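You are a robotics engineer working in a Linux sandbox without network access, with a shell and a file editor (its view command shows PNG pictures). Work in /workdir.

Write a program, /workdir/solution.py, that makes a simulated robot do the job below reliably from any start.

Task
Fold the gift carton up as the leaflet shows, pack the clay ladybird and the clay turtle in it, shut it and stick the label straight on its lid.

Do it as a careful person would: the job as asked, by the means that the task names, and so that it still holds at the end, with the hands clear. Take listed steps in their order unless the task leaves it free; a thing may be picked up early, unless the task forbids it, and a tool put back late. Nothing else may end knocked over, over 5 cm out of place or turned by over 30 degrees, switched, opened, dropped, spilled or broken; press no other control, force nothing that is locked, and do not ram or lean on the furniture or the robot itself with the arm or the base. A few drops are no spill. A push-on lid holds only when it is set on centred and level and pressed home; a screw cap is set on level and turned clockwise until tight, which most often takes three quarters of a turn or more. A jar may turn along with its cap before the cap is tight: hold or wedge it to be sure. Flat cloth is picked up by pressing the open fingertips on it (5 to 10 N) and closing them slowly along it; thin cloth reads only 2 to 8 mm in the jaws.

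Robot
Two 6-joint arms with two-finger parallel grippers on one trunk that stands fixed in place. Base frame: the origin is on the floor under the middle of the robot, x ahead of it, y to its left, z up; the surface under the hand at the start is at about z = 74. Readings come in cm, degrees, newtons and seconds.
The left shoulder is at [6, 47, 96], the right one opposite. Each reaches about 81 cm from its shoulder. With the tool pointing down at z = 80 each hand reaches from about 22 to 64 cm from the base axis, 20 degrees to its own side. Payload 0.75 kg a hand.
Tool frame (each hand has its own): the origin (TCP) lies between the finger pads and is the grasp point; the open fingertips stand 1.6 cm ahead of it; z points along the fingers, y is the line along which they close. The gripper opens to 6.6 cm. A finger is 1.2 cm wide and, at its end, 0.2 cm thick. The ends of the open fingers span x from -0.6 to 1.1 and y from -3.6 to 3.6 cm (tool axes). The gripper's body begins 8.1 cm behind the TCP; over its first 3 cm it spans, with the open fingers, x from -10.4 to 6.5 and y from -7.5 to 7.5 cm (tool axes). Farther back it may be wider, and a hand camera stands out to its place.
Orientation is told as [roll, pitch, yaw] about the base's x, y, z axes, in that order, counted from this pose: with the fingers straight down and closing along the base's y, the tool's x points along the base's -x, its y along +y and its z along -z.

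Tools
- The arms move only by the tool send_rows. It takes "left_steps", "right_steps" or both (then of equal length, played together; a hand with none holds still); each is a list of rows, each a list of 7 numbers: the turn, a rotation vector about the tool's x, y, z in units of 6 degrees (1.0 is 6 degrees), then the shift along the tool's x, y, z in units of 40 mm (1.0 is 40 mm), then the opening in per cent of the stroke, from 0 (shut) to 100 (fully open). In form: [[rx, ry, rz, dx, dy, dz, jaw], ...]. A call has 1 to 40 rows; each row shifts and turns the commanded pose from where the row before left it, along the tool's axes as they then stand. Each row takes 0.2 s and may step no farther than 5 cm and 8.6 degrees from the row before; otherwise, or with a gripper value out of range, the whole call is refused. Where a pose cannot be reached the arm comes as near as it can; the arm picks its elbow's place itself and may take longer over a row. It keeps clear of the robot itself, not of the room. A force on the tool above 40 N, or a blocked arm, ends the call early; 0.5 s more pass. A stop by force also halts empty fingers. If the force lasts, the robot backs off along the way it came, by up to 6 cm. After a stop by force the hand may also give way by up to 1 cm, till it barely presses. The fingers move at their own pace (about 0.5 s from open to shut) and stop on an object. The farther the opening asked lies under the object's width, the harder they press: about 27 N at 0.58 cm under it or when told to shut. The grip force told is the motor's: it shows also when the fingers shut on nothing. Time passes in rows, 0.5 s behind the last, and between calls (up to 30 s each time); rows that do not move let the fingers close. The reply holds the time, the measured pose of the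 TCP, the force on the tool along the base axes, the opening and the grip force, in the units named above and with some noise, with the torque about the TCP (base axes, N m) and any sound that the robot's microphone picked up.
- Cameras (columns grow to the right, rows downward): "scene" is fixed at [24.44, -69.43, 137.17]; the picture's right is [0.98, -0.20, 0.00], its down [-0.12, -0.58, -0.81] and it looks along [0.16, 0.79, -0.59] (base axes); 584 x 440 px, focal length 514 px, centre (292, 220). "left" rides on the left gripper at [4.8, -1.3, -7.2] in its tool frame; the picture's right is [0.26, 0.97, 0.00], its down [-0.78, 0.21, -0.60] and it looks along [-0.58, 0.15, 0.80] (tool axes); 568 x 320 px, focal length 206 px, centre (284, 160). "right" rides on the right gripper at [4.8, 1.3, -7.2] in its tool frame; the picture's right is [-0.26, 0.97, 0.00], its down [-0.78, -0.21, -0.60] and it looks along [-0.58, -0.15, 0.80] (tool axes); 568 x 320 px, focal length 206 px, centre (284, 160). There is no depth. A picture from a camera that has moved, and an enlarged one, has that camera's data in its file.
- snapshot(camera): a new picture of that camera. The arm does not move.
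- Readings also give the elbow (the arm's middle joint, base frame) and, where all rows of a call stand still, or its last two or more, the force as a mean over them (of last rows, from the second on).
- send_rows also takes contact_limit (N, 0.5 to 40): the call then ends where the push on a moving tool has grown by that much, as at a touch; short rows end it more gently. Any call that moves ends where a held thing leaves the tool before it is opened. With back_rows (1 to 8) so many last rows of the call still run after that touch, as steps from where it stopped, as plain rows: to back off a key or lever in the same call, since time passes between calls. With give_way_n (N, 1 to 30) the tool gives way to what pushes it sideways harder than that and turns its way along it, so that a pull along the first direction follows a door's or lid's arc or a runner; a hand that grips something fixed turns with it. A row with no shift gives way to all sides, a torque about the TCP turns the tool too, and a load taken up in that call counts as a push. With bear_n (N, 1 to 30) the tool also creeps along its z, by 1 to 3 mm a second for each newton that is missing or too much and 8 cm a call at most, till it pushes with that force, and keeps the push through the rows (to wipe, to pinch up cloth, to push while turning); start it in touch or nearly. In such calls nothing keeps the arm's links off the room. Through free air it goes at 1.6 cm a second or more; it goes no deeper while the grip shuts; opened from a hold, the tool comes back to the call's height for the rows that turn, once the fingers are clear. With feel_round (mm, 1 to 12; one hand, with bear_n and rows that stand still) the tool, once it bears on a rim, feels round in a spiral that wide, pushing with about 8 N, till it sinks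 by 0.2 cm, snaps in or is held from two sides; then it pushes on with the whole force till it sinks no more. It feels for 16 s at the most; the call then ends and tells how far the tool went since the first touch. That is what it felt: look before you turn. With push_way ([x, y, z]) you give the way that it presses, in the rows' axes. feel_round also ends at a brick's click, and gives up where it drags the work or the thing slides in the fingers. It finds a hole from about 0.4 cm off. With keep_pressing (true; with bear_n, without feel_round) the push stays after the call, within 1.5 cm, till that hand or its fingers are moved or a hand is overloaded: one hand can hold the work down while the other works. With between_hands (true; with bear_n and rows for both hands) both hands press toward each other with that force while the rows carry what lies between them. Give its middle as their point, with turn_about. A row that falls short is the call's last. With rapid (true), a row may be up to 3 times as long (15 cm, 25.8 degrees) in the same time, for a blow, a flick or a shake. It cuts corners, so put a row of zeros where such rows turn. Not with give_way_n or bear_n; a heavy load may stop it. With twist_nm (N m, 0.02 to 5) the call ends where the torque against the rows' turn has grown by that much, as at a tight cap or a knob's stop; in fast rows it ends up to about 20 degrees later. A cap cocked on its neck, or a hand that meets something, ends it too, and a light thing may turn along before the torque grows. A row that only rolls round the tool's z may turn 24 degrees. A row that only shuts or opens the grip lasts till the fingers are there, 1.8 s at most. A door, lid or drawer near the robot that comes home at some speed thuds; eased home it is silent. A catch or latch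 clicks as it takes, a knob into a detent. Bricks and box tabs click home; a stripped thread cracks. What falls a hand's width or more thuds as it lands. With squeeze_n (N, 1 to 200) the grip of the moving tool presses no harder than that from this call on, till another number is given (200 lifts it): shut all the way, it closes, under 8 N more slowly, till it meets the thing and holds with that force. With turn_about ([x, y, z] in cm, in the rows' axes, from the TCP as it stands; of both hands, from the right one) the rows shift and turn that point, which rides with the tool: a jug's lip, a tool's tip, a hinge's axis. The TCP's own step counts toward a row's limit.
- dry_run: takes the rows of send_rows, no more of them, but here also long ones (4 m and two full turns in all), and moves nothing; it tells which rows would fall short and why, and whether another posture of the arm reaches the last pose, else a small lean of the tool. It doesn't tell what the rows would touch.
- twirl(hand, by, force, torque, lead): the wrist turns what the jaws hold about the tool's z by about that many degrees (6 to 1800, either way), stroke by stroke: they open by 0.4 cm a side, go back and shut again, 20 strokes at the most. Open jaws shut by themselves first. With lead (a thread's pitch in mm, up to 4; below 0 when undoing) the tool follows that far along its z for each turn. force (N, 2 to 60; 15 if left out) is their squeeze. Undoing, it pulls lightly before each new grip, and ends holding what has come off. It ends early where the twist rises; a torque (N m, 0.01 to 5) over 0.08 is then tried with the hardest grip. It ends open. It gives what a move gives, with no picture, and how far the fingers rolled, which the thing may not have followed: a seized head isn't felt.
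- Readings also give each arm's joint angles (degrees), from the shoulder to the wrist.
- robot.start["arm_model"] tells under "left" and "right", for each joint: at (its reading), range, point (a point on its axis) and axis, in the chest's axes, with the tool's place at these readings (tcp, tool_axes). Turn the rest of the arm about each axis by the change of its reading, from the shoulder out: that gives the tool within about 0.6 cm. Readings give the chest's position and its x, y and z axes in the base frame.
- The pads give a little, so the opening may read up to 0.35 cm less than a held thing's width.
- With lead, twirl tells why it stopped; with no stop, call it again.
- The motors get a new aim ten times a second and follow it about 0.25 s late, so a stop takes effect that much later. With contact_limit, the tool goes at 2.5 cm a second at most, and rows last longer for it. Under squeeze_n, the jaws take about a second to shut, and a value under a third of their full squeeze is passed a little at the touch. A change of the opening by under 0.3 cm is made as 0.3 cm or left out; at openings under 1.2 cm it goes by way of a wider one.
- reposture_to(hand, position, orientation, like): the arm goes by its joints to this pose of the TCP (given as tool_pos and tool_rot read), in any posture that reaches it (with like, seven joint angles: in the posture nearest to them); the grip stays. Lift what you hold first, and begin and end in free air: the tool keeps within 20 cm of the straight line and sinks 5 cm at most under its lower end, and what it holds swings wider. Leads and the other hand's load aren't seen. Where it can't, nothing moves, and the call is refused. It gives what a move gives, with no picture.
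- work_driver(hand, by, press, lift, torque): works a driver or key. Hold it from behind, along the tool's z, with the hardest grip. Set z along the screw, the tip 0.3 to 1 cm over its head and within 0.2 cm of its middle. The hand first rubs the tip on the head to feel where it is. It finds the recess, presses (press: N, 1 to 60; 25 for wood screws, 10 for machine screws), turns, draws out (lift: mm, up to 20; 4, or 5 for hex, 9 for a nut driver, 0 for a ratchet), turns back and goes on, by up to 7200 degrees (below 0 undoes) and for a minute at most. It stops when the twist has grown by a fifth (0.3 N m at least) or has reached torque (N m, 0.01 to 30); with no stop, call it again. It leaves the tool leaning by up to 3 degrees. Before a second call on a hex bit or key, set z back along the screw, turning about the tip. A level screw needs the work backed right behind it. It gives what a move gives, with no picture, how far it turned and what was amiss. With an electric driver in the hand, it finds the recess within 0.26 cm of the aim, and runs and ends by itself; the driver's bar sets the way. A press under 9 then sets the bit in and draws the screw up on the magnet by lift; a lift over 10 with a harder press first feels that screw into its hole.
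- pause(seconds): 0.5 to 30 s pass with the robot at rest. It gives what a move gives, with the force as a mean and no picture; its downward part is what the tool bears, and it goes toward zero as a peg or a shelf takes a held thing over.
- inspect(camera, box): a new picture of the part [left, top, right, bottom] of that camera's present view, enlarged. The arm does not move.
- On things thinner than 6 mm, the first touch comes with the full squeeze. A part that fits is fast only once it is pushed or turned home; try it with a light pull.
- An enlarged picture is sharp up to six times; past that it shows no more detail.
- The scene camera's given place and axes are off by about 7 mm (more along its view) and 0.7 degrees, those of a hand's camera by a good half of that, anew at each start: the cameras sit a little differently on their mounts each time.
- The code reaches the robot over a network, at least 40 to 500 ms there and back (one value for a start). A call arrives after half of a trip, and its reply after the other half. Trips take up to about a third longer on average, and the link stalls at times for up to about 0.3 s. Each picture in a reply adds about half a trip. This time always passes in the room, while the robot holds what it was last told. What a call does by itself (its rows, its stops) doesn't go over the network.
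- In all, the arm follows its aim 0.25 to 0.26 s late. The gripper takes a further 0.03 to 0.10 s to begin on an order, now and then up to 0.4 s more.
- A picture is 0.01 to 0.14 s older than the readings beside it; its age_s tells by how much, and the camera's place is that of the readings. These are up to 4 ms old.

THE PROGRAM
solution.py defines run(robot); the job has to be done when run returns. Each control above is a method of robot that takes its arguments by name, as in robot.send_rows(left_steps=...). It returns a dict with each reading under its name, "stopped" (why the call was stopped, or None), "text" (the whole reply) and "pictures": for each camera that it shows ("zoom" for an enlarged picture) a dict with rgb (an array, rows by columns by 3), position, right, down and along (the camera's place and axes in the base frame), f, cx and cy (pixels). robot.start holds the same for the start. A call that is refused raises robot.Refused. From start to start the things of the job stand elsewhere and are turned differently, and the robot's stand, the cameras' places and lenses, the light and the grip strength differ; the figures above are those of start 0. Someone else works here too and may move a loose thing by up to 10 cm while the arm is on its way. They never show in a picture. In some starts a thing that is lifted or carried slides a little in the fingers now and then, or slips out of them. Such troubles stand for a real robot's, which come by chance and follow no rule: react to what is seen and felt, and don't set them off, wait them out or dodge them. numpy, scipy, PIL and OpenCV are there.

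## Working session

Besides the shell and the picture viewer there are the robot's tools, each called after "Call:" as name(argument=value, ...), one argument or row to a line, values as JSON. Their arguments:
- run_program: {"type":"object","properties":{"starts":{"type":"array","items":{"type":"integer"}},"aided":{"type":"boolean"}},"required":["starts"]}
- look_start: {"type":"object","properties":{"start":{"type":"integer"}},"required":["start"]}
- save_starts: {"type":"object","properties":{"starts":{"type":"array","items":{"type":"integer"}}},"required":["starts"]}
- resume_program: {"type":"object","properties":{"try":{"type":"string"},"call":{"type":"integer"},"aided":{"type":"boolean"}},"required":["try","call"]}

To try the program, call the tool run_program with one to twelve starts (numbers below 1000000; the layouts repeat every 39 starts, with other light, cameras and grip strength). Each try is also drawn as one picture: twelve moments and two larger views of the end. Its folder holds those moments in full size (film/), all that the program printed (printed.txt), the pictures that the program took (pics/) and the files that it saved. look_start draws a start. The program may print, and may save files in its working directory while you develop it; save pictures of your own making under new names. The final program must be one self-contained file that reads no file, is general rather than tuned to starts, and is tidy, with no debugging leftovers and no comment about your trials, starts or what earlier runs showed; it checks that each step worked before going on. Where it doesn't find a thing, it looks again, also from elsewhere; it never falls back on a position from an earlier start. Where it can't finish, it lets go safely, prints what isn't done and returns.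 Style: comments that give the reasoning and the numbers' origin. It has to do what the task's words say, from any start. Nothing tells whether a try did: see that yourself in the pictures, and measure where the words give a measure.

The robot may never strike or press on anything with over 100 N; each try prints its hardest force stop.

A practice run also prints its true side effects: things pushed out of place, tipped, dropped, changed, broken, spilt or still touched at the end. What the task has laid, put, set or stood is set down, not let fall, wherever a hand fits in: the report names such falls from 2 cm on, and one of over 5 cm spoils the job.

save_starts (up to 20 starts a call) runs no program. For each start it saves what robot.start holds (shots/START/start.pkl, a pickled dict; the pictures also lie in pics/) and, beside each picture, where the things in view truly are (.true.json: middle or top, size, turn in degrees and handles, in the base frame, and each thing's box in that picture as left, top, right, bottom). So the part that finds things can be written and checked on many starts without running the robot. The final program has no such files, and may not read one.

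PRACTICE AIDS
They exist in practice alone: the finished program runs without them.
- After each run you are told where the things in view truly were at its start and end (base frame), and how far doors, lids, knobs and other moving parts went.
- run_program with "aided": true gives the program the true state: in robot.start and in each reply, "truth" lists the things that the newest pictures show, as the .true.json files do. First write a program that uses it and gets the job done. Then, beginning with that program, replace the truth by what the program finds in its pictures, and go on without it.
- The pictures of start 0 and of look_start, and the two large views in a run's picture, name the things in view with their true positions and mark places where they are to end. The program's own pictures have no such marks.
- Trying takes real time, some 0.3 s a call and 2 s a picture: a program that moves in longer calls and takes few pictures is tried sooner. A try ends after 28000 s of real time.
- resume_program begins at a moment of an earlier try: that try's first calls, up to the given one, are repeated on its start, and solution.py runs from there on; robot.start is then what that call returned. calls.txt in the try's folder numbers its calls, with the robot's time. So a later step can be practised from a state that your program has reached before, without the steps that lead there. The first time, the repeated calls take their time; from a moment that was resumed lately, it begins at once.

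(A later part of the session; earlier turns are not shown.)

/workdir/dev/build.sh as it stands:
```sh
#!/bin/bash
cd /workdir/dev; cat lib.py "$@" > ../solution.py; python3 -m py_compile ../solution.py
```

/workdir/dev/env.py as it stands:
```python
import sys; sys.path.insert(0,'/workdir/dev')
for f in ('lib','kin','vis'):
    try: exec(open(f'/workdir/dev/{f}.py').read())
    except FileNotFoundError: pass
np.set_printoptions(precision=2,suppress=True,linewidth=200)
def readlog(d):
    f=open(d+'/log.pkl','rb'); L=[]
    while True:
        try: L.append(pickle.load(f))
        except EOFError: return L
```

```bash
cd /workdir/src; cat core.py; cat build.sh; cat env.py
```

```text
import re
from functools import partial

import cv2
import numpy as np
from scipy import ndimage
from scipy.optimize import least_squares
from scipy.spatial.transform import Rotation

# Lengths are in cm and angles in degrees throughout.
HANDS = ("left", "right")
SIDE = {"left": 1.0, "right": -1.0}
OTHER = {"left": "right", "right": "left"}


class Failed(Exception):
    """A step did not work and there is no safe way to go on with it."""


class Upset(Exception):
    """A move was stopped or a thing left the fingers; the step is worth another try after a fresh look."""


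def vec(*numbers):
    return np.array(numbers, float)


def unit(v):
    return v / np.linalg.norm(v)


def cos(angle):
    return np.cos(np.radians(angle))


def sin(angle):
    return np.sin(np.radians(angle))


def atan2(y, x):
    return np.degrees(np.arctan2(y, x))


def acos(value):
    return np.degrees(np.arccos(np.clip(value, -1, 1)))


def rot_x(a):
    return np.array([[1, 0, 0], [0, cos(a), -sin(a)], [0, sin(a), cos(a)]])


def rot_y(a):
    return np.array([[cos(a), 0, sin(a)], [0, 1, 0], [-sin(a), 0, cos(a)]])


def rot_z(a):
    return np.array([[cos(a), -sin(a), 0], [sin(a), cos(a), 0], [0, 0, 1]])


def rot_vec(v):
    return Rotation.from_rotvec(v, degrees=True).as_matrix()


def turn_of(R):
    return Rotation.from_matrix(R).as_rotvec(degrees=True)


UP = vec(0, 0, 1)

# ---------------------------------------------------------------------------------------------
# The arms
# ---------------------------------------------------------------------------------------------

FINGERS_DOWN = np.diag([-1.0, 1.0, -1.0])
# Link lengths as robot.start["arm_model"] gives them.
UPPER_ARM = vec(5.955, 0, 30.0)
FOREARM = 30.0
WRIST_TO_TCP = 19.97
# The middle of the fingers' 1 cm wide end in the tool frame. All poses below are poses of this point.
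TIP = vec(0.3, 0, 1.6)
STROKE = 6.6
ROW_TIME = 0.2
# How far each joint stays behind its command through friction, as its readings show in free air; at shoulder
# and elbow it grows with each cm of the lever that the arm's weight has, and so does their sag.
DEAD_BAND = vec(0.22, 0.15, 0.30, 0.25, 0.27, 0.25)
DEAD_BAND_PER_CM = vec(0, 0.019, 0.009, 0, 0, 0)
SAG_PER_CM = vec(0, 0.030, 0.014, 0, 0, 0)
# The joints' stiffness in N m per radian. The waist and the rolling joints are by far the softest, so a plain
# command into a thing makes the fingers skid sideways; a push is therefore worked out joint by joint.
STIFFNESS = vec(43, 265, 227, 10, 37, 10)


def aim(heading, lean, roll=0.0):
    """Fingers leaning from straight down towards a heading; at roll 0 the jaws close level."""
    return rot_z(heading) @ rot_y(-lean) @ rot_z(roll) @ FINGERS_DOWN


class Pose:
    """Where the fingertips are, how the tool is turned, how far the jaws are open, and the push (N) they give."""

    def __init__(self, p, R, gap=0.0, push=(0, 0, 0)):
        self.p, self.R, self.gap, self.push = np.array(p, float), R, gap, np.array(push, float)

    def shifted(self, by):
        return Pose(self.p + by, self.R, self.gap)

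    def opened(self, gap):
        return Pose(self.p, self.R, gap)

    def towards(self, other, part):
        return Pose(self.p + part * (other.p - self.p), self.R @ rot_vec(part * turn_of(self.R.T @ other.R)),
                    self.gap + part * (other.gap - self.gap), self.push + part * (other.push - self.push))

    def least_rows_to(self, other):
        """A row may go 5 cm and 8.6 degrees."""
        return 1 + int(max(np.linalg.norm(other.p - self.p) / 4.8, np.linalg.norm(turn_of(self.R.T @ other.R)) / 8.4))

    def rows_to(self, other, speed):
        """Rows for an even pace; a sideways newton winds the command up by about 1 cm and 2 degrees."""
        push = np.linalg.norm((other.push - self.push) * vec(1, 1, 0.25))
        return int(np.ceil(max(np.linalg.norm(other.p - self.p) / (speed * ROW_TIME),
                               (np.linalg.norm(turn_of(self.R.T @ other.R)) + 2.5 * push) / 6.0,
                               abs(other.gap - self.gap) / (2 * speed * ROW_TIME), 1) - 0.05))


class Arm:
    """One arm: its kinematics, the errors of its readings, and the command that it was last given."""

    def __init__(self, name, start):
        self.name = name
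        self.shoulder = vec(*start["chest position"]) + vec(*start["arm_model"][name]["point"][1])
        p, R = self.tcp_read(start)
        camera = Camera(start["pictures"][name])
        self.mount = R.T @ (camera.p - p), R.T @ camera.R
        # Joint zeros (6), shift and turn of the camera's mount (6), shift and turn of the shoulder (6).
        self.errors = np.zeros(18)
        self.command = Pose(p, R, STROKE)
        self.joints = self.joints_read(start)
        self.gap = STROKE
        self.push = np.zeros(3)
        self.sense = np.zeros(6)
        # For each joint: how much of the usual friction and sag it has, and a steady miss; and their covariance.
        self.habits = np.tile(vec(1, 0.7, 0), (6, 1))
        self.doubts = np.tile(np.diag(vec(0.3, 0.7, 0.12) ** 2), (6, 1, 1))
        self.holding = False
        self.balance = np.ones(3, np.float32)  # undoes the camera's colour cast

    def tcp_read(self, reply):
        turn = Rotation.from_euler("xyz", reply[self.name + "_tool_rot"], degrees=True).as_matrix()
        return vec(*reply[self.name + "_tool_pos"]), turn @ FINGERS_DOWN

    def joints_read(self, reply):
        """Taken from the pose, which is read more finely than the joints are."""
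        return self.inverse(*self.tcp_read(reply), reply[self.name + "_joint angles"][5] < 0)

    def forward(self, q):
        upper = rot_z(q[0]) @ rot_y(q[1])
        fore = upper @ rot_y(q[2])
        R = fore @ rot_z(q[3]) @ rot_y(q[4]) @ rot_z(q[5])
        return self.shoulder + upper @ UPPER_ARM + FOREARM * fore[:, 2] + WRIST_TO_TCP * R[:, 2], R

    def wind_up(self, q, push):
        """How far each joint must be commanded past its place for the fingertips to give this push."""
        upper = rot_z(q[0]) @ rot_y(q[1])
        fore = upper @ rot_y(q[2])
        elbow = self.shoulder + upper @ UPPER_ARM
        wrist = elbow + FOREARM * fore[:, 2]
        p, R = self.forward(q)
        axes = np.array([UP, upper[:, 1], upper[:, 1], fore[:, 2], (fore @ rot_z(q[3]))[:, 1], R[:, 2]])
        levers = (p + R @ TIP - np.array([self.shoulder, self.shoulder, elbow, wrist, wrist, wrist])) / 100
        return np.degrees(np.cross(axes, levers) @ push / STIFFNESS)

    def inverse(self, p, R, cocked):
        """The elbow-up posture. The wrist bends down as at the start, or is cocked up for a hand that lies flat."""
        wrist = p - WRIST_TO_TCP * R[:, 2] - self.shoulder
        far, upper, crank = np.linalg.norm(wrist), np.linalg.norm(UPPER_ARM), atan2(UPPER_ARM[0], UPPER_ARM[2])
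        waist = atan2(wrist[1], wrist[0])
        shoulder = acos(wrist[2] / far) - acos((upper ** 2 + far ** 2 - FOREARM ** 2) / (2 * upper * far)) - crank
        elbow = acos((far ** 2 - upper ** 2 - FOREARM ** 2) / (2 * upper * FOREARM)) + crank
        M = (rot_z(waist) @ rot_y(shoulder + elbow)).T @ R
        s = -1 if cocked else 1
        return vec(waist, shoulder, elbow,
                   atan2(s * M[1, 2], s * M[0, 2]), s * acos(M[2, 2]), atan2(s * M[2, 1], -s * M[2, 0]))

    def tcp_true(self, q, errors=None):
        e = self.errors if errors is None else errors
        p, R = self.forward(q + e[:6])
        tilt = rot_vec(e[15:])
        return self.shoulder + tilt @ (p - self.shoulder) + e[12:15], tilt @ R

    def pose_at(self, q, gap, push=(0, 0, 0)):
        p, R = self.tcp_true(q)
        return Pose(p + R @ TIP, R, gap, push)

    def joints_for(self, pose, cocked=None):
        """The joint readings at which the fingertips truly have this pose; the wrist stays as it is unless told."""
        cocked = self.joints[4] < 0 if cocked is None else cocked
        tilt = rot_vec(self.errors[15:])
        p = self.shoulder + tilt.T @ (pose.p - pose.R @ TIP - self.errors[12:15] - self.shoulder)
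        return self.inverse(p, tilt.T @ pose.R, cocked) - self.errors[:6]

    def joints_of_picture(self, camera):
        R = camera.R @ self.mount[1].T
        return self.inverse(camera.p - R @ self.mount[0], R, self.joints[4] < 0)

    def camera_at(self, q, errors=None):
        e = self.errors if errors is None else errors
        p, R = self.tcp_true(q, e)
        return p + R @ (self.mount[0] + e[6:9]), R @ rot_vec(e[9:12]) @ self.mount[1]

    def heading_to(self, p):
        return atan2(p[1] - self.shoulder[1], p[0] - self.shoulder[0])

    def reaches(self, pose, cocked=None):
        """The joints' ranges, less a margin, and clear of the stretched elbow and the straight wrist."""
        q = self.joints_for(pose, cocked)
        return q[1] < 68 and 25 < q[2] < 172 and abs(q[3]) < 160 and -102 < q[4] < 123 and abs(q[4]) > 8 \
            and abs(q[5]) < 172

    def parked(self, end):
        """Joints with the arm drawn up and the wrist nearly straight, its rolls half way to those of the end."""
        rolls = (self.joints + end) / 2
        return vec(-30 * SIDE[self.name], -10, 115, rolls[3], 14 * np.sign(self.joints[4]), rolls[5])

    @property
    def goal(self):
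        return self.pose_at(self.joints, self.gap, self.push)

    def lag_terms(self):
        """For each joint, what friction, sag and a steady miss would each ask to be added to its command."""
        q = self.joints
        fore, hand = FOREARM * sin(q[1] + q[2]), WRIST_TO_TCP * (rot_z(-q[0]) @ self.forward(q)[1])[0, 2]
        levers = vec(0, (rot_y(q[1]) @ UPPER_ARM)[0] + 0.7 * fore + 0.2 * hand, fore + 0.3 * hand, 0, 0, 0)
        return np.c_[(DEAD_BAND + DEAD_BAND_PER_CM * abs(levers)) * self.sense, -SAG_PER_CM * levers, np.ones(6)]

    def learn(self, reply):
        """After a move in free air: a Kalman step on the habits. A joint's rest scatters by 0.2 degrees."""
        misses = np.clip(self.joints - self.joints_read(reply), -1.5, 1.5)
        for terms, miss, habit, doubt in zip(self.lag_terms(), misses, self.habits, self.doubts):
            gain = doubt @ terms / (terms @ doubt @ terms + 0.2 ** 2)
            habit += gain * miss
            doubt -= 0.8 * np.outer(gain, terms @ doubt)

    def command_for(self, q, gap, push):
        """Takes the next goal. Each joint is led by its dead band in the sense that it moves, and held up."""
        self.sense = np.clip(self.sense + (q - self.joints) / 0.08, -1, 1)
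        self.joints, self.gap, self.push = q, gap, push
        return Pose(*self.forward(q + (self.lag_terms() * self.habits).sum(1) + self.wind_up(q, push)), gap)

    def row_to(self, command):
        last, self.command = self.command, command
        row = [*(turn_of(last.R.T @ command.R) / 6), *(last.R.T @ (command.p - last.p) / 4),
               np.clip(100 * command.gap / STROKE, 0, 100)]
        return [float(number) for number in row]

    def stay(self, reply):
        """Gives up the goal and takes the place where the arm is instead."""
        self.joints, self.sense, self.push = self.joints_read(reply), np.zeros(6), np.zeros(3)


class Hands:
    """Moves both arms in true coordinates and takes pictures whose camera places are corrected."""

    def __init__(self, robot):
        self.robot = robot
        self.reply = robot.start
        self.arms = {name: Arm(name, robot.start) for name in HANDS}
        self.clicks = 0

    def call(self, control, **arguments):
        reply = getattr(self.robot, control)(**arguments)
        if "left_tool_pos" in reply:
            self.reply = reply
        self.clicks += reply["text"].count("click")
        return reply

    def goal(self, hand):
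        return self.arms[hand].goal

    def pose(self, hand):
        arm = self.arms[hand]
        return arm.pose_at(arm.joints_read(self.reply), self.reply[hand + "_finger_gap"])

    def lag(self, hand):
        """How far the fingertips are held off their goal: the arm is soft, so this is our sense of touch."""
        return self.pose(hand).p - self.goal(hand).p

    def play(self, ways, hold=0, **options):
        """Plays lists of (joints, gap, push) for the hands together; a hand with no list keeps its goal."""
        count = max(len(way) for way in ways.values()) + hold
        ways = {hand: ways.get(hand, [(arm.joints, arm.gap, arm.push)]) for hand, arm in self.arms.items()}
        done, restarts = 0, 0
        while done < count:
            rows, marks = {hand: [] for hand in HANDS}, []
            while done < count and len(marks) < 34:
                commands = {hand: self.arms[hand].command_for(*way[min(done, len(way) - 1)])
                            for hand, way in ways.items()}
                parts = max(self.arms[hand].command.least_rows_to(commands[hand]) for hand in HANDS)
                for left in range(parts, 0, -1):
                    marks.append(done)
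                    for hand, arm in self.arms.items():
                        rows[hand].append(arm.row_to(arm.command.towards(commands[hand], 1 / left)))
                done += 1
            reply = self.call("send_rows", left_steps=rows["left"], right_steps=rows["right"], **options)
            stop = reply["stopped"] or ("out of reach" if "out of reach" in reply["text"] else "")
            if not stop:
                continue
            # A stop moves both commands to about where the hands are; a reposture on the spot says exactly where.
            for hand, arm in self.arms.items():
                held_up = arm.joints_read(reply) + (arm.lag_terms() * arm.habits)[:, 1:].sum(1)
                try:
                    self.reposture(hand, held_up)
                except self.robot.Refused:
                    arm.command = Pose(*arm.forward(held_up), arm.gap)
            # Card that slides between the closing jaws, as it should in a pinch, is also told as lost.
            lost = re.search(r"row (\d+) \((left|right) hand\): the held thing left", reply["text"])
            if lost and not self.arms[lost[2]].holding and restarts < 4:
                done, restarts = marks[min(int(lost[1]), len(marks)) - 1], restarts + 1
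                continue
            for arm in self.arms.values():
                arm.stay(reply)
            raise Upset(stop)

    def move(self, paths, speed=8.0, **options):
        """Straight lines through the poses {hand: pose or list}; the hands pass their n-th poses together."""
        paths = {hand: path if isinstance(path, list) else [path] for hand, path in paths.items()}
        here = {hand: self.goal(hand) for hand in paths}
        ways = {hand: [] for hand in paths}
        for index in range(max(len(path) for path in paths.values())):
            there = {hand: path[min(index, len(path) - 1)] for hand, path in paths.items()}
            count = max(here[hand].rows_to(there[hand], speed) for hand in paths)
            for hand in paths:
                between = [here[hand].towards(there[hand], (k + 1) / count) for k in range(count)]
                ways[hand] += [(self.arms[hand].joints_for(pose), pose.gap, pose.push) for pose in between]
            here = there
        self.play(ways, **options)

    def jaws(self, hand, gap, squeeze=200):
        """Opens or shuts one hand on the spot; returns the opening that it came to."""
        arm = self.arms[hand]
        arm.gap = arm.command.gap = gap
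        self.call("send_rows", squeeze_n=squeeze, **{hand + "_steps": [arm.row_to(arm.command)] * 2})
        return self.reply[hand + "_finger_gap"]

    def turn_joints(self, ends, gaps, speed=20.0, **options):
        count = 1.0
        for hand, end in ends.items():
            arm = self.arms[hand]
            marks = [arm.forward(arm.joints + part * (end - arm.joints)) for part in np.linspace(0, 1, 13)]
            for (p, R), (next_p, next_R) in zip(marks, marks[1:]):
                count = max(count, 12 * np.linalg.norm(next_p - p) / (speed * ROW_TIME),
                            12 * np.linalg.norm(turn_of(R.T @ next_R)) / 6.2)
        parts = np.linspace(0, 1, int(np.ceil(count)) + 1)[1:]
        ways = {}
        for hand, end in ends.items():
            q, gap = self.arms[hand].joints, self.arms[hand].gap
            ways[hand] = [(q + part * (end - q), gap + part * (gaps[hand] - gap), np.zeros(3)) for part in parts]
        self.play(ways, **options)

    def swing(self, poses, speed=20.0, cocked=(), **options):
        """Through free air by the joints, so that a wrist never turns the short way into its end stop."""
        ends = {hand: self.arms[hand].joints_for(pose, hand in cocked) for hand, pose in poses.items()}
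        gaps = {hand: pose.gap for hand, pose in poses.items()}
        # Rows cannot take a wrist through its straight posture; that is done high up, by a short reposture.
        flips = {hand: self.arms[hand].parked(end) for hand, end in ends.items()
                 if end[4] * self.arms[hand].joints[4] < 0}
        if flips:
            self.turn_joints(flips, gaps, speed)
        for hand, q in flips.items():
            self.arms[hand].joints = q * vec(1, 1, 1, 1, -1, 1)
            self.reposture(hand, self.arms[hand].joints)
        self.turn_joints(ends, gaps, speed, **options)
        for hand in poses:
            self.arms[hand].learn(self.reply)

    def reposture(self, hand, q):
        arm = self.arms[hand]
        p, R = arm.forward(q)
        mirror = -SIDE[hand]  # the left arm reads its waist and rolls the other way round
        like = [mirror * q[0], q[1], 0.0, q[2], mirror * q[3], q[4], mirror * q[5]]
        self.call("reposture_to", hand=hand, position=p.tolist(), like=[float(angle) for angle in like],
                  orientation=Rotation.from_matrix(R @ FINGERS_DOWN).as_euler("xyz", degrees=True).tolist())
        arm.command = Pose(p, R, arm.gap)

    def settle(self, *hands, within=0.2):
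        """In free air: learns from what the joints still miss, till the fingertips are on their goal."""
        for _ in range(2):
            off = [hand for hand in hands if np.linalg.norm(self.lag(hand)) > within]
            for hand in off:
                self.arms[hand].learn(self.reply)
            if off:
                self.move({hand: self.goal(hand) for hand in off})

    def look(self, name, box=None):
        if box is None:
            camera = Camera(self.call("snapshot", camera=name)["pictures"][name])
        else:
            camera = Camera(self.call("inspect", camera=name, box=[int(b) for b in box])["pictures"]["zoom"])
        if name in self.arms:
            arm = self.arms[name]
            camera.joints = arm.joints_of_picture(camera)
            camera.p, camera.R = arm.camera_at(camera.joints)
            camera.rgb = camera.rgb * arm.balance
            camera.hidden = camera.mask(finger_hulls(self.pose(name)))
        return camera

#!/bin/bash
cd /workdir/src; cat core.py see.py $(cat parts.txt 2>/dev/null) dbg.py "$@" > ../solution.py; python3 -m py_compile ../solution.py
import sys,os
for f in ['core.py','see.py']+(open('/workdir/src/parts.txt').read().split() if os.path.exists('/workdir/src/parts.txt') else [])+['dbg.py']: exec(compile(open('/workdir/src/'+f).read(),f,'exec'))
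np.set_printoptions(precision=2,suppress=True,linewidth=200)
```

```bash
cd /workdir/src; cat see.py carton.py
```

```text
# ---------------------------------------------------------------------------------------------
# Pictures
# ---------------------------------------------------------------------------------------------

class Camera:
    """A picture with the place of the camera that took it."""

    def __init__(self, picture):
        self.rgb = np.asarray(picture["rgb"], np.float32)
        self.p = vec(*picture["position"])
        u, _, v = np.linalg.svd(np.stack([picture["right"], picture["down"], picture["along"]], 1))
        self.R = u @ v
        self.f = float(picture["f"])
        self.centre = vec(picture["cx"], picture["cy"]) - 0.5
        self.joints = None
        self.hidden = np.zeros(self.rgb.shape[:2], np.uint8)

    def project(self, points, place=None):
        p, R = place or (self.p, self.R)
        local = (points - p) @ R
        return self.centre + self.f * local[..., :2] / np.maximum(local[..., 2:], 1e-3)

    def rays(self, pixels):
        pixels = np.asarray(pixels, float)
        return np.concatenate([(pixels - self.centre) / self.f, np.ones(pixels.shape[:-1] + (1,))], -1) @ self.R.T

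    def on_level(self, pixels, z):
        rays = self.rays(pixels)
        return self.p + rays * (z - self.p[2]) / rays[..., 2:]

    def colours(self, pixels):
        """Colours at a two-dimensional array of pixels; black outside the picture."""
        pixels = np.clip(pixels, -10, 5000).astype(np.float32)
        return cv2.remap(self.rgb, pixels[..., 0], pixels[..., 1], cv2.INTER_LINEAR)

    def mask(self, solids):
        """The pixels that show any of these convex solids, each given by its corners."""
        mask = np.zeros(self.rgb.shape[:2], np.uint8)
        corners = np.clip(np.round(16 * self.project(np.concatenate(solids))), -1e5, 1e5).astype(np.int32)
        for part in np.split(corners, np.cumsum([len(solid) for solid in solids[:-1]])):
            cv2.fillConvexPoly(mask, cv2.convexHull(part), 1, shift=4)
        return mask


def finger_hulls(pose):
    """The fingers as wedges, a little too large: they grow from 1 by 0.2 cm to 5.5 by 2.2 cm over 6.5 cm."""
    corners = [(x, y, 0.15) for x in (-0.7, 0.7) for y in (-0.15, 0.4)]
    corners += [(x, y, -6.5) for x in (-3.3, 3.0) for y in (0, 3.2)]
    return [((corners + vec(0, pose.gap / 2, 0)) * vec(1, s, 1)) @ pose.R.T + pose.p for s in (1, -1)]


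def is_pink(colours):
    r, g, b = np.moveaxis(colours, -1, 0)
    return (r > 1.17 * g) & (r < 2.1 * g) & (b > 0.88 * g) & (r > 1.05 * b) & (r > 40)


def is_blue(colours):
    r, g, b = np.moveaxis(colours, -1, 0)
    return (b > 1.15 * r) & (g > 1.03 * r) & (b > 35)


# ---------------------------------------------------------------------------------------------
# The flat blank, which is also the target that the arms are calibrated on
# ---------------------------------------------------------------------------------------------

BOARD = 74.6
CARD = 0.3
CARD_COLOUR = vec(1.40, 1, 1.03)  # red and blue against green, in a camera without a cast
HALF_OUTLINE = [
    (-9.65, 0), (-9.96, 0.75), (-10.7, 1.08), (-10.7, 8.1), (-10.5, 8.15), (-10.4, 10.05), (-8.95, 12.48),
    (-5.6, 12.48), (-5.17, 12.05), (-5.0, 12.05), (-5.0, 14.35), (-4.58, 14.4), (-4.25, 20.62), (-1.05, 20.62),
    (-0.8, 20.95), (0.8, 20.95), (1.05, 20.62), (4.25, 20.62), (4.58, 14.4), (5.0, 14.35), (5.0, 12.05),
    (5.17, 12.05), (5.6, 12.48), (8.95, 12.48), (10.45, 10.05), (10.6, 8.2), (10.85, 8.1), (10.95, 7.3),
    (11.2, 8.2), (11.55, 9.0), (12.05, 9.7), (12.85, 10.55), (14.15, 11.6), (15.0, 12.22), (17.9, 12.22),
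    (19.65, 7.35), (20.3, 7.35), (20.4, 6.8), (23.5, 6.8), (24.2, 6.65), (24.93, 6.15), (25.43, 5.4), (25.6, 4.7)]
OUTLINE = np.array(HALF_OUTLINE + [(x, -y) for x, y in HALF_OUTLINE[:0:-1]])


class Frame:
    """The carton's place: origin on the board under the middle of its floor, x towards the lid, y to the left."""

    def __init__(self, x, y, yaw, tilt=0.0, lift=0.0):
        """In a hand, the carton may be lifted, and tilted about its back crease so that its front rises."""
        self.x, self.y, self.yaw, self.tilt, self.lift = x, y, yaw, tilt, lift
        self.R = rot_z(yaw) @ rot_y(tilt)
        self.origin = vec(x, y, BOARD + lift) + (rot_z(yaw) - self.R) @ vec(4.9, 0, CARD / 2)

    @property
    def numbers(self):
        return vec(self.x, self.y, self.yaw, self.tilt, self.lift)

    def point(self, local):
        return np.asarray(local, float) @ self.R.T + self.origin

    def local(self, point):
        return (point - self.origin) @ self.R

    def pose(self, local, R, gap=0.0, push=(0, 0, 0)):
        return Pose(self.point(local), self.R @ R, gap, self.R @ push)


def outline_marks():
    """Points every 3.5 mm along the straight parts of the blank's upper edge, with their outward normals."""
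    points, normals = [], []
    for a, b in zip(OUTLINE, np.roll(OUTLINE, -1, 0)):
        length = np.linalg.norm(b - a)
        if length > 0.75:
            along = (b - a) / length
            for s in np.linspace(0.3, length - 0.3, int(length / 0.35)):
                points.append([*(a + s * along), CARD])
                normals.append([-along[1], along[0], 0])
    return np.array(points), np.array(normals)


MARKS, MARK_NORMALS = outline_marks()


def find_blank(cameras):
    """Matches the blank's shape, pink with blue around it, on a plan view made from the pictures."""
    cell = 0.5
    xs, ys = np.arange(-5, 85, cell), np.arange(-60, 60, cell)
    grid = np.stack([*np.meshgrid(xs, ys), np.full((len(ys), len(xs)), BOARD + CARD)], -1)
    seen = [camera.colours(camera.project(grid)) for camera in cameras]
    plan = np.clip(sum(1.0 * is_pink(colours) - 1.0 * is_blue(colours) for colours in seen), -1, 1)
    best = 0.0, None
    for yaw in range(-20, 21, 2):
        shape = np.zeros((121, 121), np.uint8)
        cv2.fillPoly(shape, [np.round(OUTLINE @ rot_z(yaw)[:2, :2].T / cell + 60).astype(np.int32)], 1)
        template = 2.0 * shape - cv2.dilate(shape, np.ones((13, 13), np.uint8))
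        scores = cv2.matchTemplate(plan.astype(np.float32), template.astype(np.float32), cv2.TM_CCORR)
        row, column = np.unravel_index(scores.argmax(), scores.shape)
        score = scores.max() / np.abs(template).sum()
        if score > best[0]:
            best = score, Frame(xs[column + 60], ys[row + 60], yaw)
    return best[1] if best[0] > 0.25 else None


def blank_edges(camera, place, frame, reach):
    """Seeks the step from pink to blue within so many pixels of each mark: (which marks, where, normals)."""
    points, normals = frame.point(MARKS), MARK_NORMALS @ frame.R.T
    pixels = camera.project(points, place)
    across = (camera.project(points + 0.05 * np.cross(normals, UP), place) - pixels)[:, ::-1] * vec(1, -1)
    across /= np.linalg.norm(across, axis=1, keepdims=True) + 1e-9
    across *= np.sign((across * (camera.project(points + 0.05 * normals, place) - pixels)).sum(1))[:, None]
    steps = np.arange(-reach - 5, reach + 5.1, 0.5)
    colours = camera.colours(pixels[:, None] + steps[None, :, None] * across[:, None])
    fall = -ndimage.gaussian_filter1d(colours[..., 0] - 0.5 * colours[..., 2], 1.5, axis=1, order=1)
    pink, blue = is_pink(colours), is_blue(colours)
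    fits = np.roll(pink, 5, 1) & np.roll(pink, 8, 1) & ~np.roll(pink, -8, 1)
    fits &= np.roll(blue, -6, 1) | np.roll(blue, -10, 1)
    fits[:, :10] = fits[:, -10:] = False
    scores = np.where(fits, fall, 0) * np.exp(-0.5 * (steps / reach) ** 2)
    found = np.flatnonzero(scores.max(1) > 1.5)
    peak = scores.argmax(1)[found]
    before, at, after = (fall[found, peak + k] for k in (-1, 0, 1))
    offset = steps[peak] + 0.5 * np.clip(0.5 * (before - after) / (before - 2 * at + after - 1e-9), -1, 1)
    return found, pixels[found] + offset[:, None] * across[found], across[found]


def edge_misses(camera, place, frame, edges):
    found, pixels, across = edges
    return ((camera.project(frame.point(MARKS[found]), place) - pixels) * across).sum(1)


def locate_camera(camera, frame):
    """The camera's place as the blank's outline shows it, and the edges; None where the outline does not fit."""
    starts = [(camera.p, camera.R)]
    seeming = find_blank([camera])
    if seeming is not None:
        starts.append((frame.point(seeming.local(camera.p)), frame.R @ seeming.R.T @ camera.R))
    best = 60, None
    for p, R in starts:
        def place(x):
            return p + x[:3], rot_vec(x[3:]) @ R

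        x = np.zeros(6)
        for reach in (30, 20, 12, 6, 3, 3):
            edges = blank_edges(camera, place(x), frame, reach)
            stiffness = vec(1, 1, 1, 0.4, 0.4, 0.4) * reach / 10
            x = least_squares(lambda x: np.r_[edge_misses(camera, place(x), frame, edges), x * stiffness], x,
                              loss="cauchy", f_scale=reach / 6, max_nfev=20).x
        close = abs(edge_misses(camera, place(x), frame, edges)) < 0.8
        if close.sum() > best[0] and close.mean() > 0.7:
            best = close.sum(), (place(x), edges)
    return best[1]


# The corners of the open fingertips that stand highest in a hand camera's picture, in the tool frame.
FINGER_CORNERS = np.array([[0.78, -3.38, 1.6], [0.78, 3.38, 1.6]])


def finger_corners(cameras, arm):
    """The fingers are what stays dark in all of a hand's pictures; returns the pixels of their corners."""
    bright = np.percentile([camera.rgb[..., 0] for camera in cameras], 85, axis=0).astype(np.float32)
    corners = []
    for guess, inward in zip(cameras[0].project(FINGER_CORNERS, arm.mount), (1, -1)):
        left, top = np.round(guess).astype(int) - 40
        patch = cv2.resize(bright[top:top + 80, left:left + 80], None, fx=4, fy=4, interpolation=cv2.INTER_CUBIC)
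        dark = patch < 0.5 * (np.percentile(patch, 2) + np.percentile(patch, 70))
        labels, count = ndimage.label(dark)
        rows, columns = np.nonzero(labels == 1 + np.argmax(ndimage.sum(dark, labels, range(1, count + 1))))
        k = np.argmin(rows - 0.4 * inward * columns)
        corners.append(vec(left, top) + (vec(columns[k], rows[k]) - 1.5) / 4)
    return np.array(corners)


# The spread to be expected of Arm.errors, from the robot's description.
ERROR_SPREAD = np.repeat([1.5, 2.5, 0.4, 0.4, 0.2, 0.4], 3)


def fit_arms(hands, frame, views, corners=None):
    """Fits both arms' errors and the blank's place to all (hand, camera, edges) at once; returns the place."""
    def misses(x):
        errors = dict(zip(HANDS, x[3:].reshape(2, 18)))
        # Neighbouring marks share their errors, so each counts for much less than its 0.3 pixel of noise.
        parts = [edge_misses(camera, hands.arms[hand].camera_at(camera.joints, errors[hand]), Frame(*x[:3]), edges)
                 for hand, camera, edges in views]
        parts = [0.5 * np.sign(part) * np.sqrt(np.log1p(part ** 2) + 0.05 * part ** 2) for part in parts]
        for hand, e in errors.items():
            parts.append(e / ERROR_SPREAD)
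            if corners:
                p, R = hands.arms[hand].mount
                camera = next(view[1] for view in views if view[0] == hand)
                miss = camera.project(FINGER_CORNERS, (p + e[6:9], rot_vec(e[9:12]) @ R)) - corners[hand]
                parts.append(2.0 * miss.ravel())
        return np.concatenate(parts)

    x = least_squares(misses, np.r_[frame.x, frame.y, frame.yaw, *(hands.arms[hand].errors for hand in HANDS)],
                      max_nfev=25).x
    for hand, errors in zip(HANDS, x[3:].reshape(2, 18)):
        hands.arms[hand].errors = errors
    return Frame(*x[:3])


# Views of the blank for the left hand (mirrored for the right): fingertips' place, heading against the arm's
# own, lean and roll. They differ in every joint, so that each joint's zero shows.
SURVEY = [((0, 6, 13), 0, 15, 0), ((8, 13, 12), 0, 35, -80), ((7, 3, 11), -25, 30, -130),
          ((2, 17, 10), -50, 30, -20), ((1, 4, 11), 35, 35, 60), ((6, 14, 14), 0, 0, -60)]


def calibrate(hands):
    """Finds the blank, and from pictures of it how far the arms and cameras are from what they read."""
    frame = find_blank([Camera(picture) for picture in hands.robot.start["pictures"].values()])
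    if frame is None:
        hands.swing({hand: Pose(vec(30, 14 * SIDE[hand], 102), aim(0, -15), STROKE) for hand in HANDS})
        frame = find_blank([hands.look(name) for name in ("left", "right", "scene")])
    if frame is None:
        raise Failed("the flat carton was not found")
    views, pictures = [], {hand: [] for hand in HANDS}
    for index in range(len(SURVEY)):
        poses = {}
        for hand in HANDS:
            # The right hand takes the views in the opposite order: one hand is out while the other is in.
            (x, y, z), heading, lean, roll = SURVEY[index if hand == "left" else -1 - index]
            p = frame.point((x, y * SIDE[hand], z))
            poses[hand] = Pose(p, aim(hands.arms[hand].heading_to(p) + heading * SIDE[hand], lean, roll * SIDE[hand]),
                               STROKE)
            while not hands.arms[hand].reaches(poses[hand]) and abs(poses[hand].p[1]) < 40:
                poses[hand] = poses[hand].shifted(vec(0, SIDE[hand], 0))
        hands.swing(poses, hold=2)
        for hand in HANDS:
            camera = hands.look(hand)
            pictures[hand].append(camera)
            located = locate_camera(camera, frame)
            if located:
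                views.append((hand, camera, located[1]))
        if index in (0, 2) and views:
            frame = fit_arms(hands, frame, views)
    if any(sum(view[0] == hand for view in views) < 3 for hand in HANDS):
        raise Failed("the hands' cameras did not see the flat carton well enough")
    frame = fit_arms(hands, frame, views, {hand: finger_corners(pictures[hand], hands.arms[hand]) for hand in HANDS})
    for hand in HANDS:
        card = np.concatenate([camera.colours((pixels - 4 * across)[None])[0]
                               for name, camera, (_, pixels, across) in views if name == hand])
        hands.arms[hand].balance = (CARD_COLOUR / np.median(card / card[:, 1:2], axis=0)).astype(np.float32)
    return frame


# ---------------------------------------------------------------------------------------------
# The carton as stiff panels on creases
# ---------------------------------------------------------------------------------------------

class Panel:
    """A panel of the flat blank: the panel that carries it, its crease and its outline."""

    def __init__(self, parent, out, crease, corners):
        self.parent = parent
        self.out = vec(*out, 0)
        self.axis = np.cross(self.out, UP)
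        self.pivot = crease * self.out + CARD / 2 * UP
        corners = np.array(corners, float)
        if cv2.contourArea(corners.astype(np.float32), oriented=True) < 0:
            corners = corners[::-1]
        self.corners = np.c_[corners, np.full(len(corners), CARD / 2)]
        self.solid = np.r_[self.corners - CARD / 2 * UP, self.corners + CARD / 2 * UP]


def make_panels():
    def about_x(half):
        return half + [(x, -y) for x, y in half[::-1] if y]

    def about_y(half):
        return half + [(-x, y) for x, y in half[::-1]]

    ear = [(5.1, 8.0), (5.17, 12.05), (5.6, 12.48), (8.95, 12.48), (10.42, 10.05), (10.55, 8.0)]
    wing = [(10.95, 7.2), (11.2, 8.2), (11.55, 9.0), (12.05, 9.7), (12.85, 10.55), (15.0, 12.22), (17.9, 12.22),
            (19.7, 7.2)]
    panels = {
        "floor": Panel(None, (1, 0), 0, about_x([(-4.9, 8.3), (4.9, 8.3)])),
        "front": Panel("floor", (-1, 0), 4.9,
                       about_x([(-4.9, 8.1), (-10.7, 8.1), (-10.7, 1.08), (-9.96, 0.75), (-9.65, 0)])),
        "back": Panel("floor", (1, 0), 4.9, about_x([(4.9, 8.1), (10.8, 8.1)])),
        "lid": Panel("back", (1, 0), 10.8, about_x([(10.8, 7.3), (20.3, 7.3)])),
        "tuck": Panel("lid", (1, 0), 20.3,
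                      about_x([(20.3, 6.8), (23.5, 6.8), (24.2, 6.65), (24.93, 6.15), (25.43, 5.4), (25.6, 4.7)]))}
    for side, s in SIDE.items():
        for name, parent, crease, corners in (
                ("front ear", "front", 8.0, [(-x, y) for x, y in ear]),
                ("back ear", "back", 8.0, ear),
                ("wing", "lid", 7.2, wing),
                ("outer", "floor", 8.3, about_y([(5.0, 8.3), (5.0, 14.2)])),
                ("rim", side + " outer", 14.2, about_y([(4.58, 14.2), (4.56, 14.87)])),
                ("inner", side + " rim", 14.87, about_y([(4.56, 14.87), (4.25, 20.62), (1.05, 20.62), (0.8, 20.95)]))):
            panels[side + " " + name] = Panel(parent, (0, s), crease, [(x, s * y) for x, y in corners])
    return panels


PANELS = make_panels()


class Carton:
    """Where the carton stands and how far each crease is folded."""

    def __init__(self, frame, angles=None):
        self.frame = frame
        self.angles = {**dict.fromkeys(PANELS, 0.0), **(angles or {})}

    def folded(self, angles):
        return Carton(self.frame, {**self.angles, **angles})

    def place(self, name):
        """(R, t) that take a point of the flat blank to where its panel now holds it, in the carton's frame."""
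        panel = PANELS[name]
        if panel.parent is None:
            return np.eye(3), np.zeros(3)
        R, t = self.place(panel.parent)
        fold = rot_vec(panel.axis * self.angles[name])
        return R @ fold, t + R @ (panel.pivot - fold @ panel.pivot)

    def spot(self, name, x, y, off=0.0):
        """A point of a panel, so far off its middle plane towards the carton's inside."""
        R, t = self.place(name)
        return R @ vec(x, y, CARD / 2 + off) + t

    def moved(self, *place):
        return Carton(Frame(*place), self.angles)

    def solids(self):
        """All panels' corners in the carton's frame."""
        places = {name: self.place(name) for name in PANELS}
        return [PANELS[name].solid @ R.T + t for name, (R, t) in places.items()]
```

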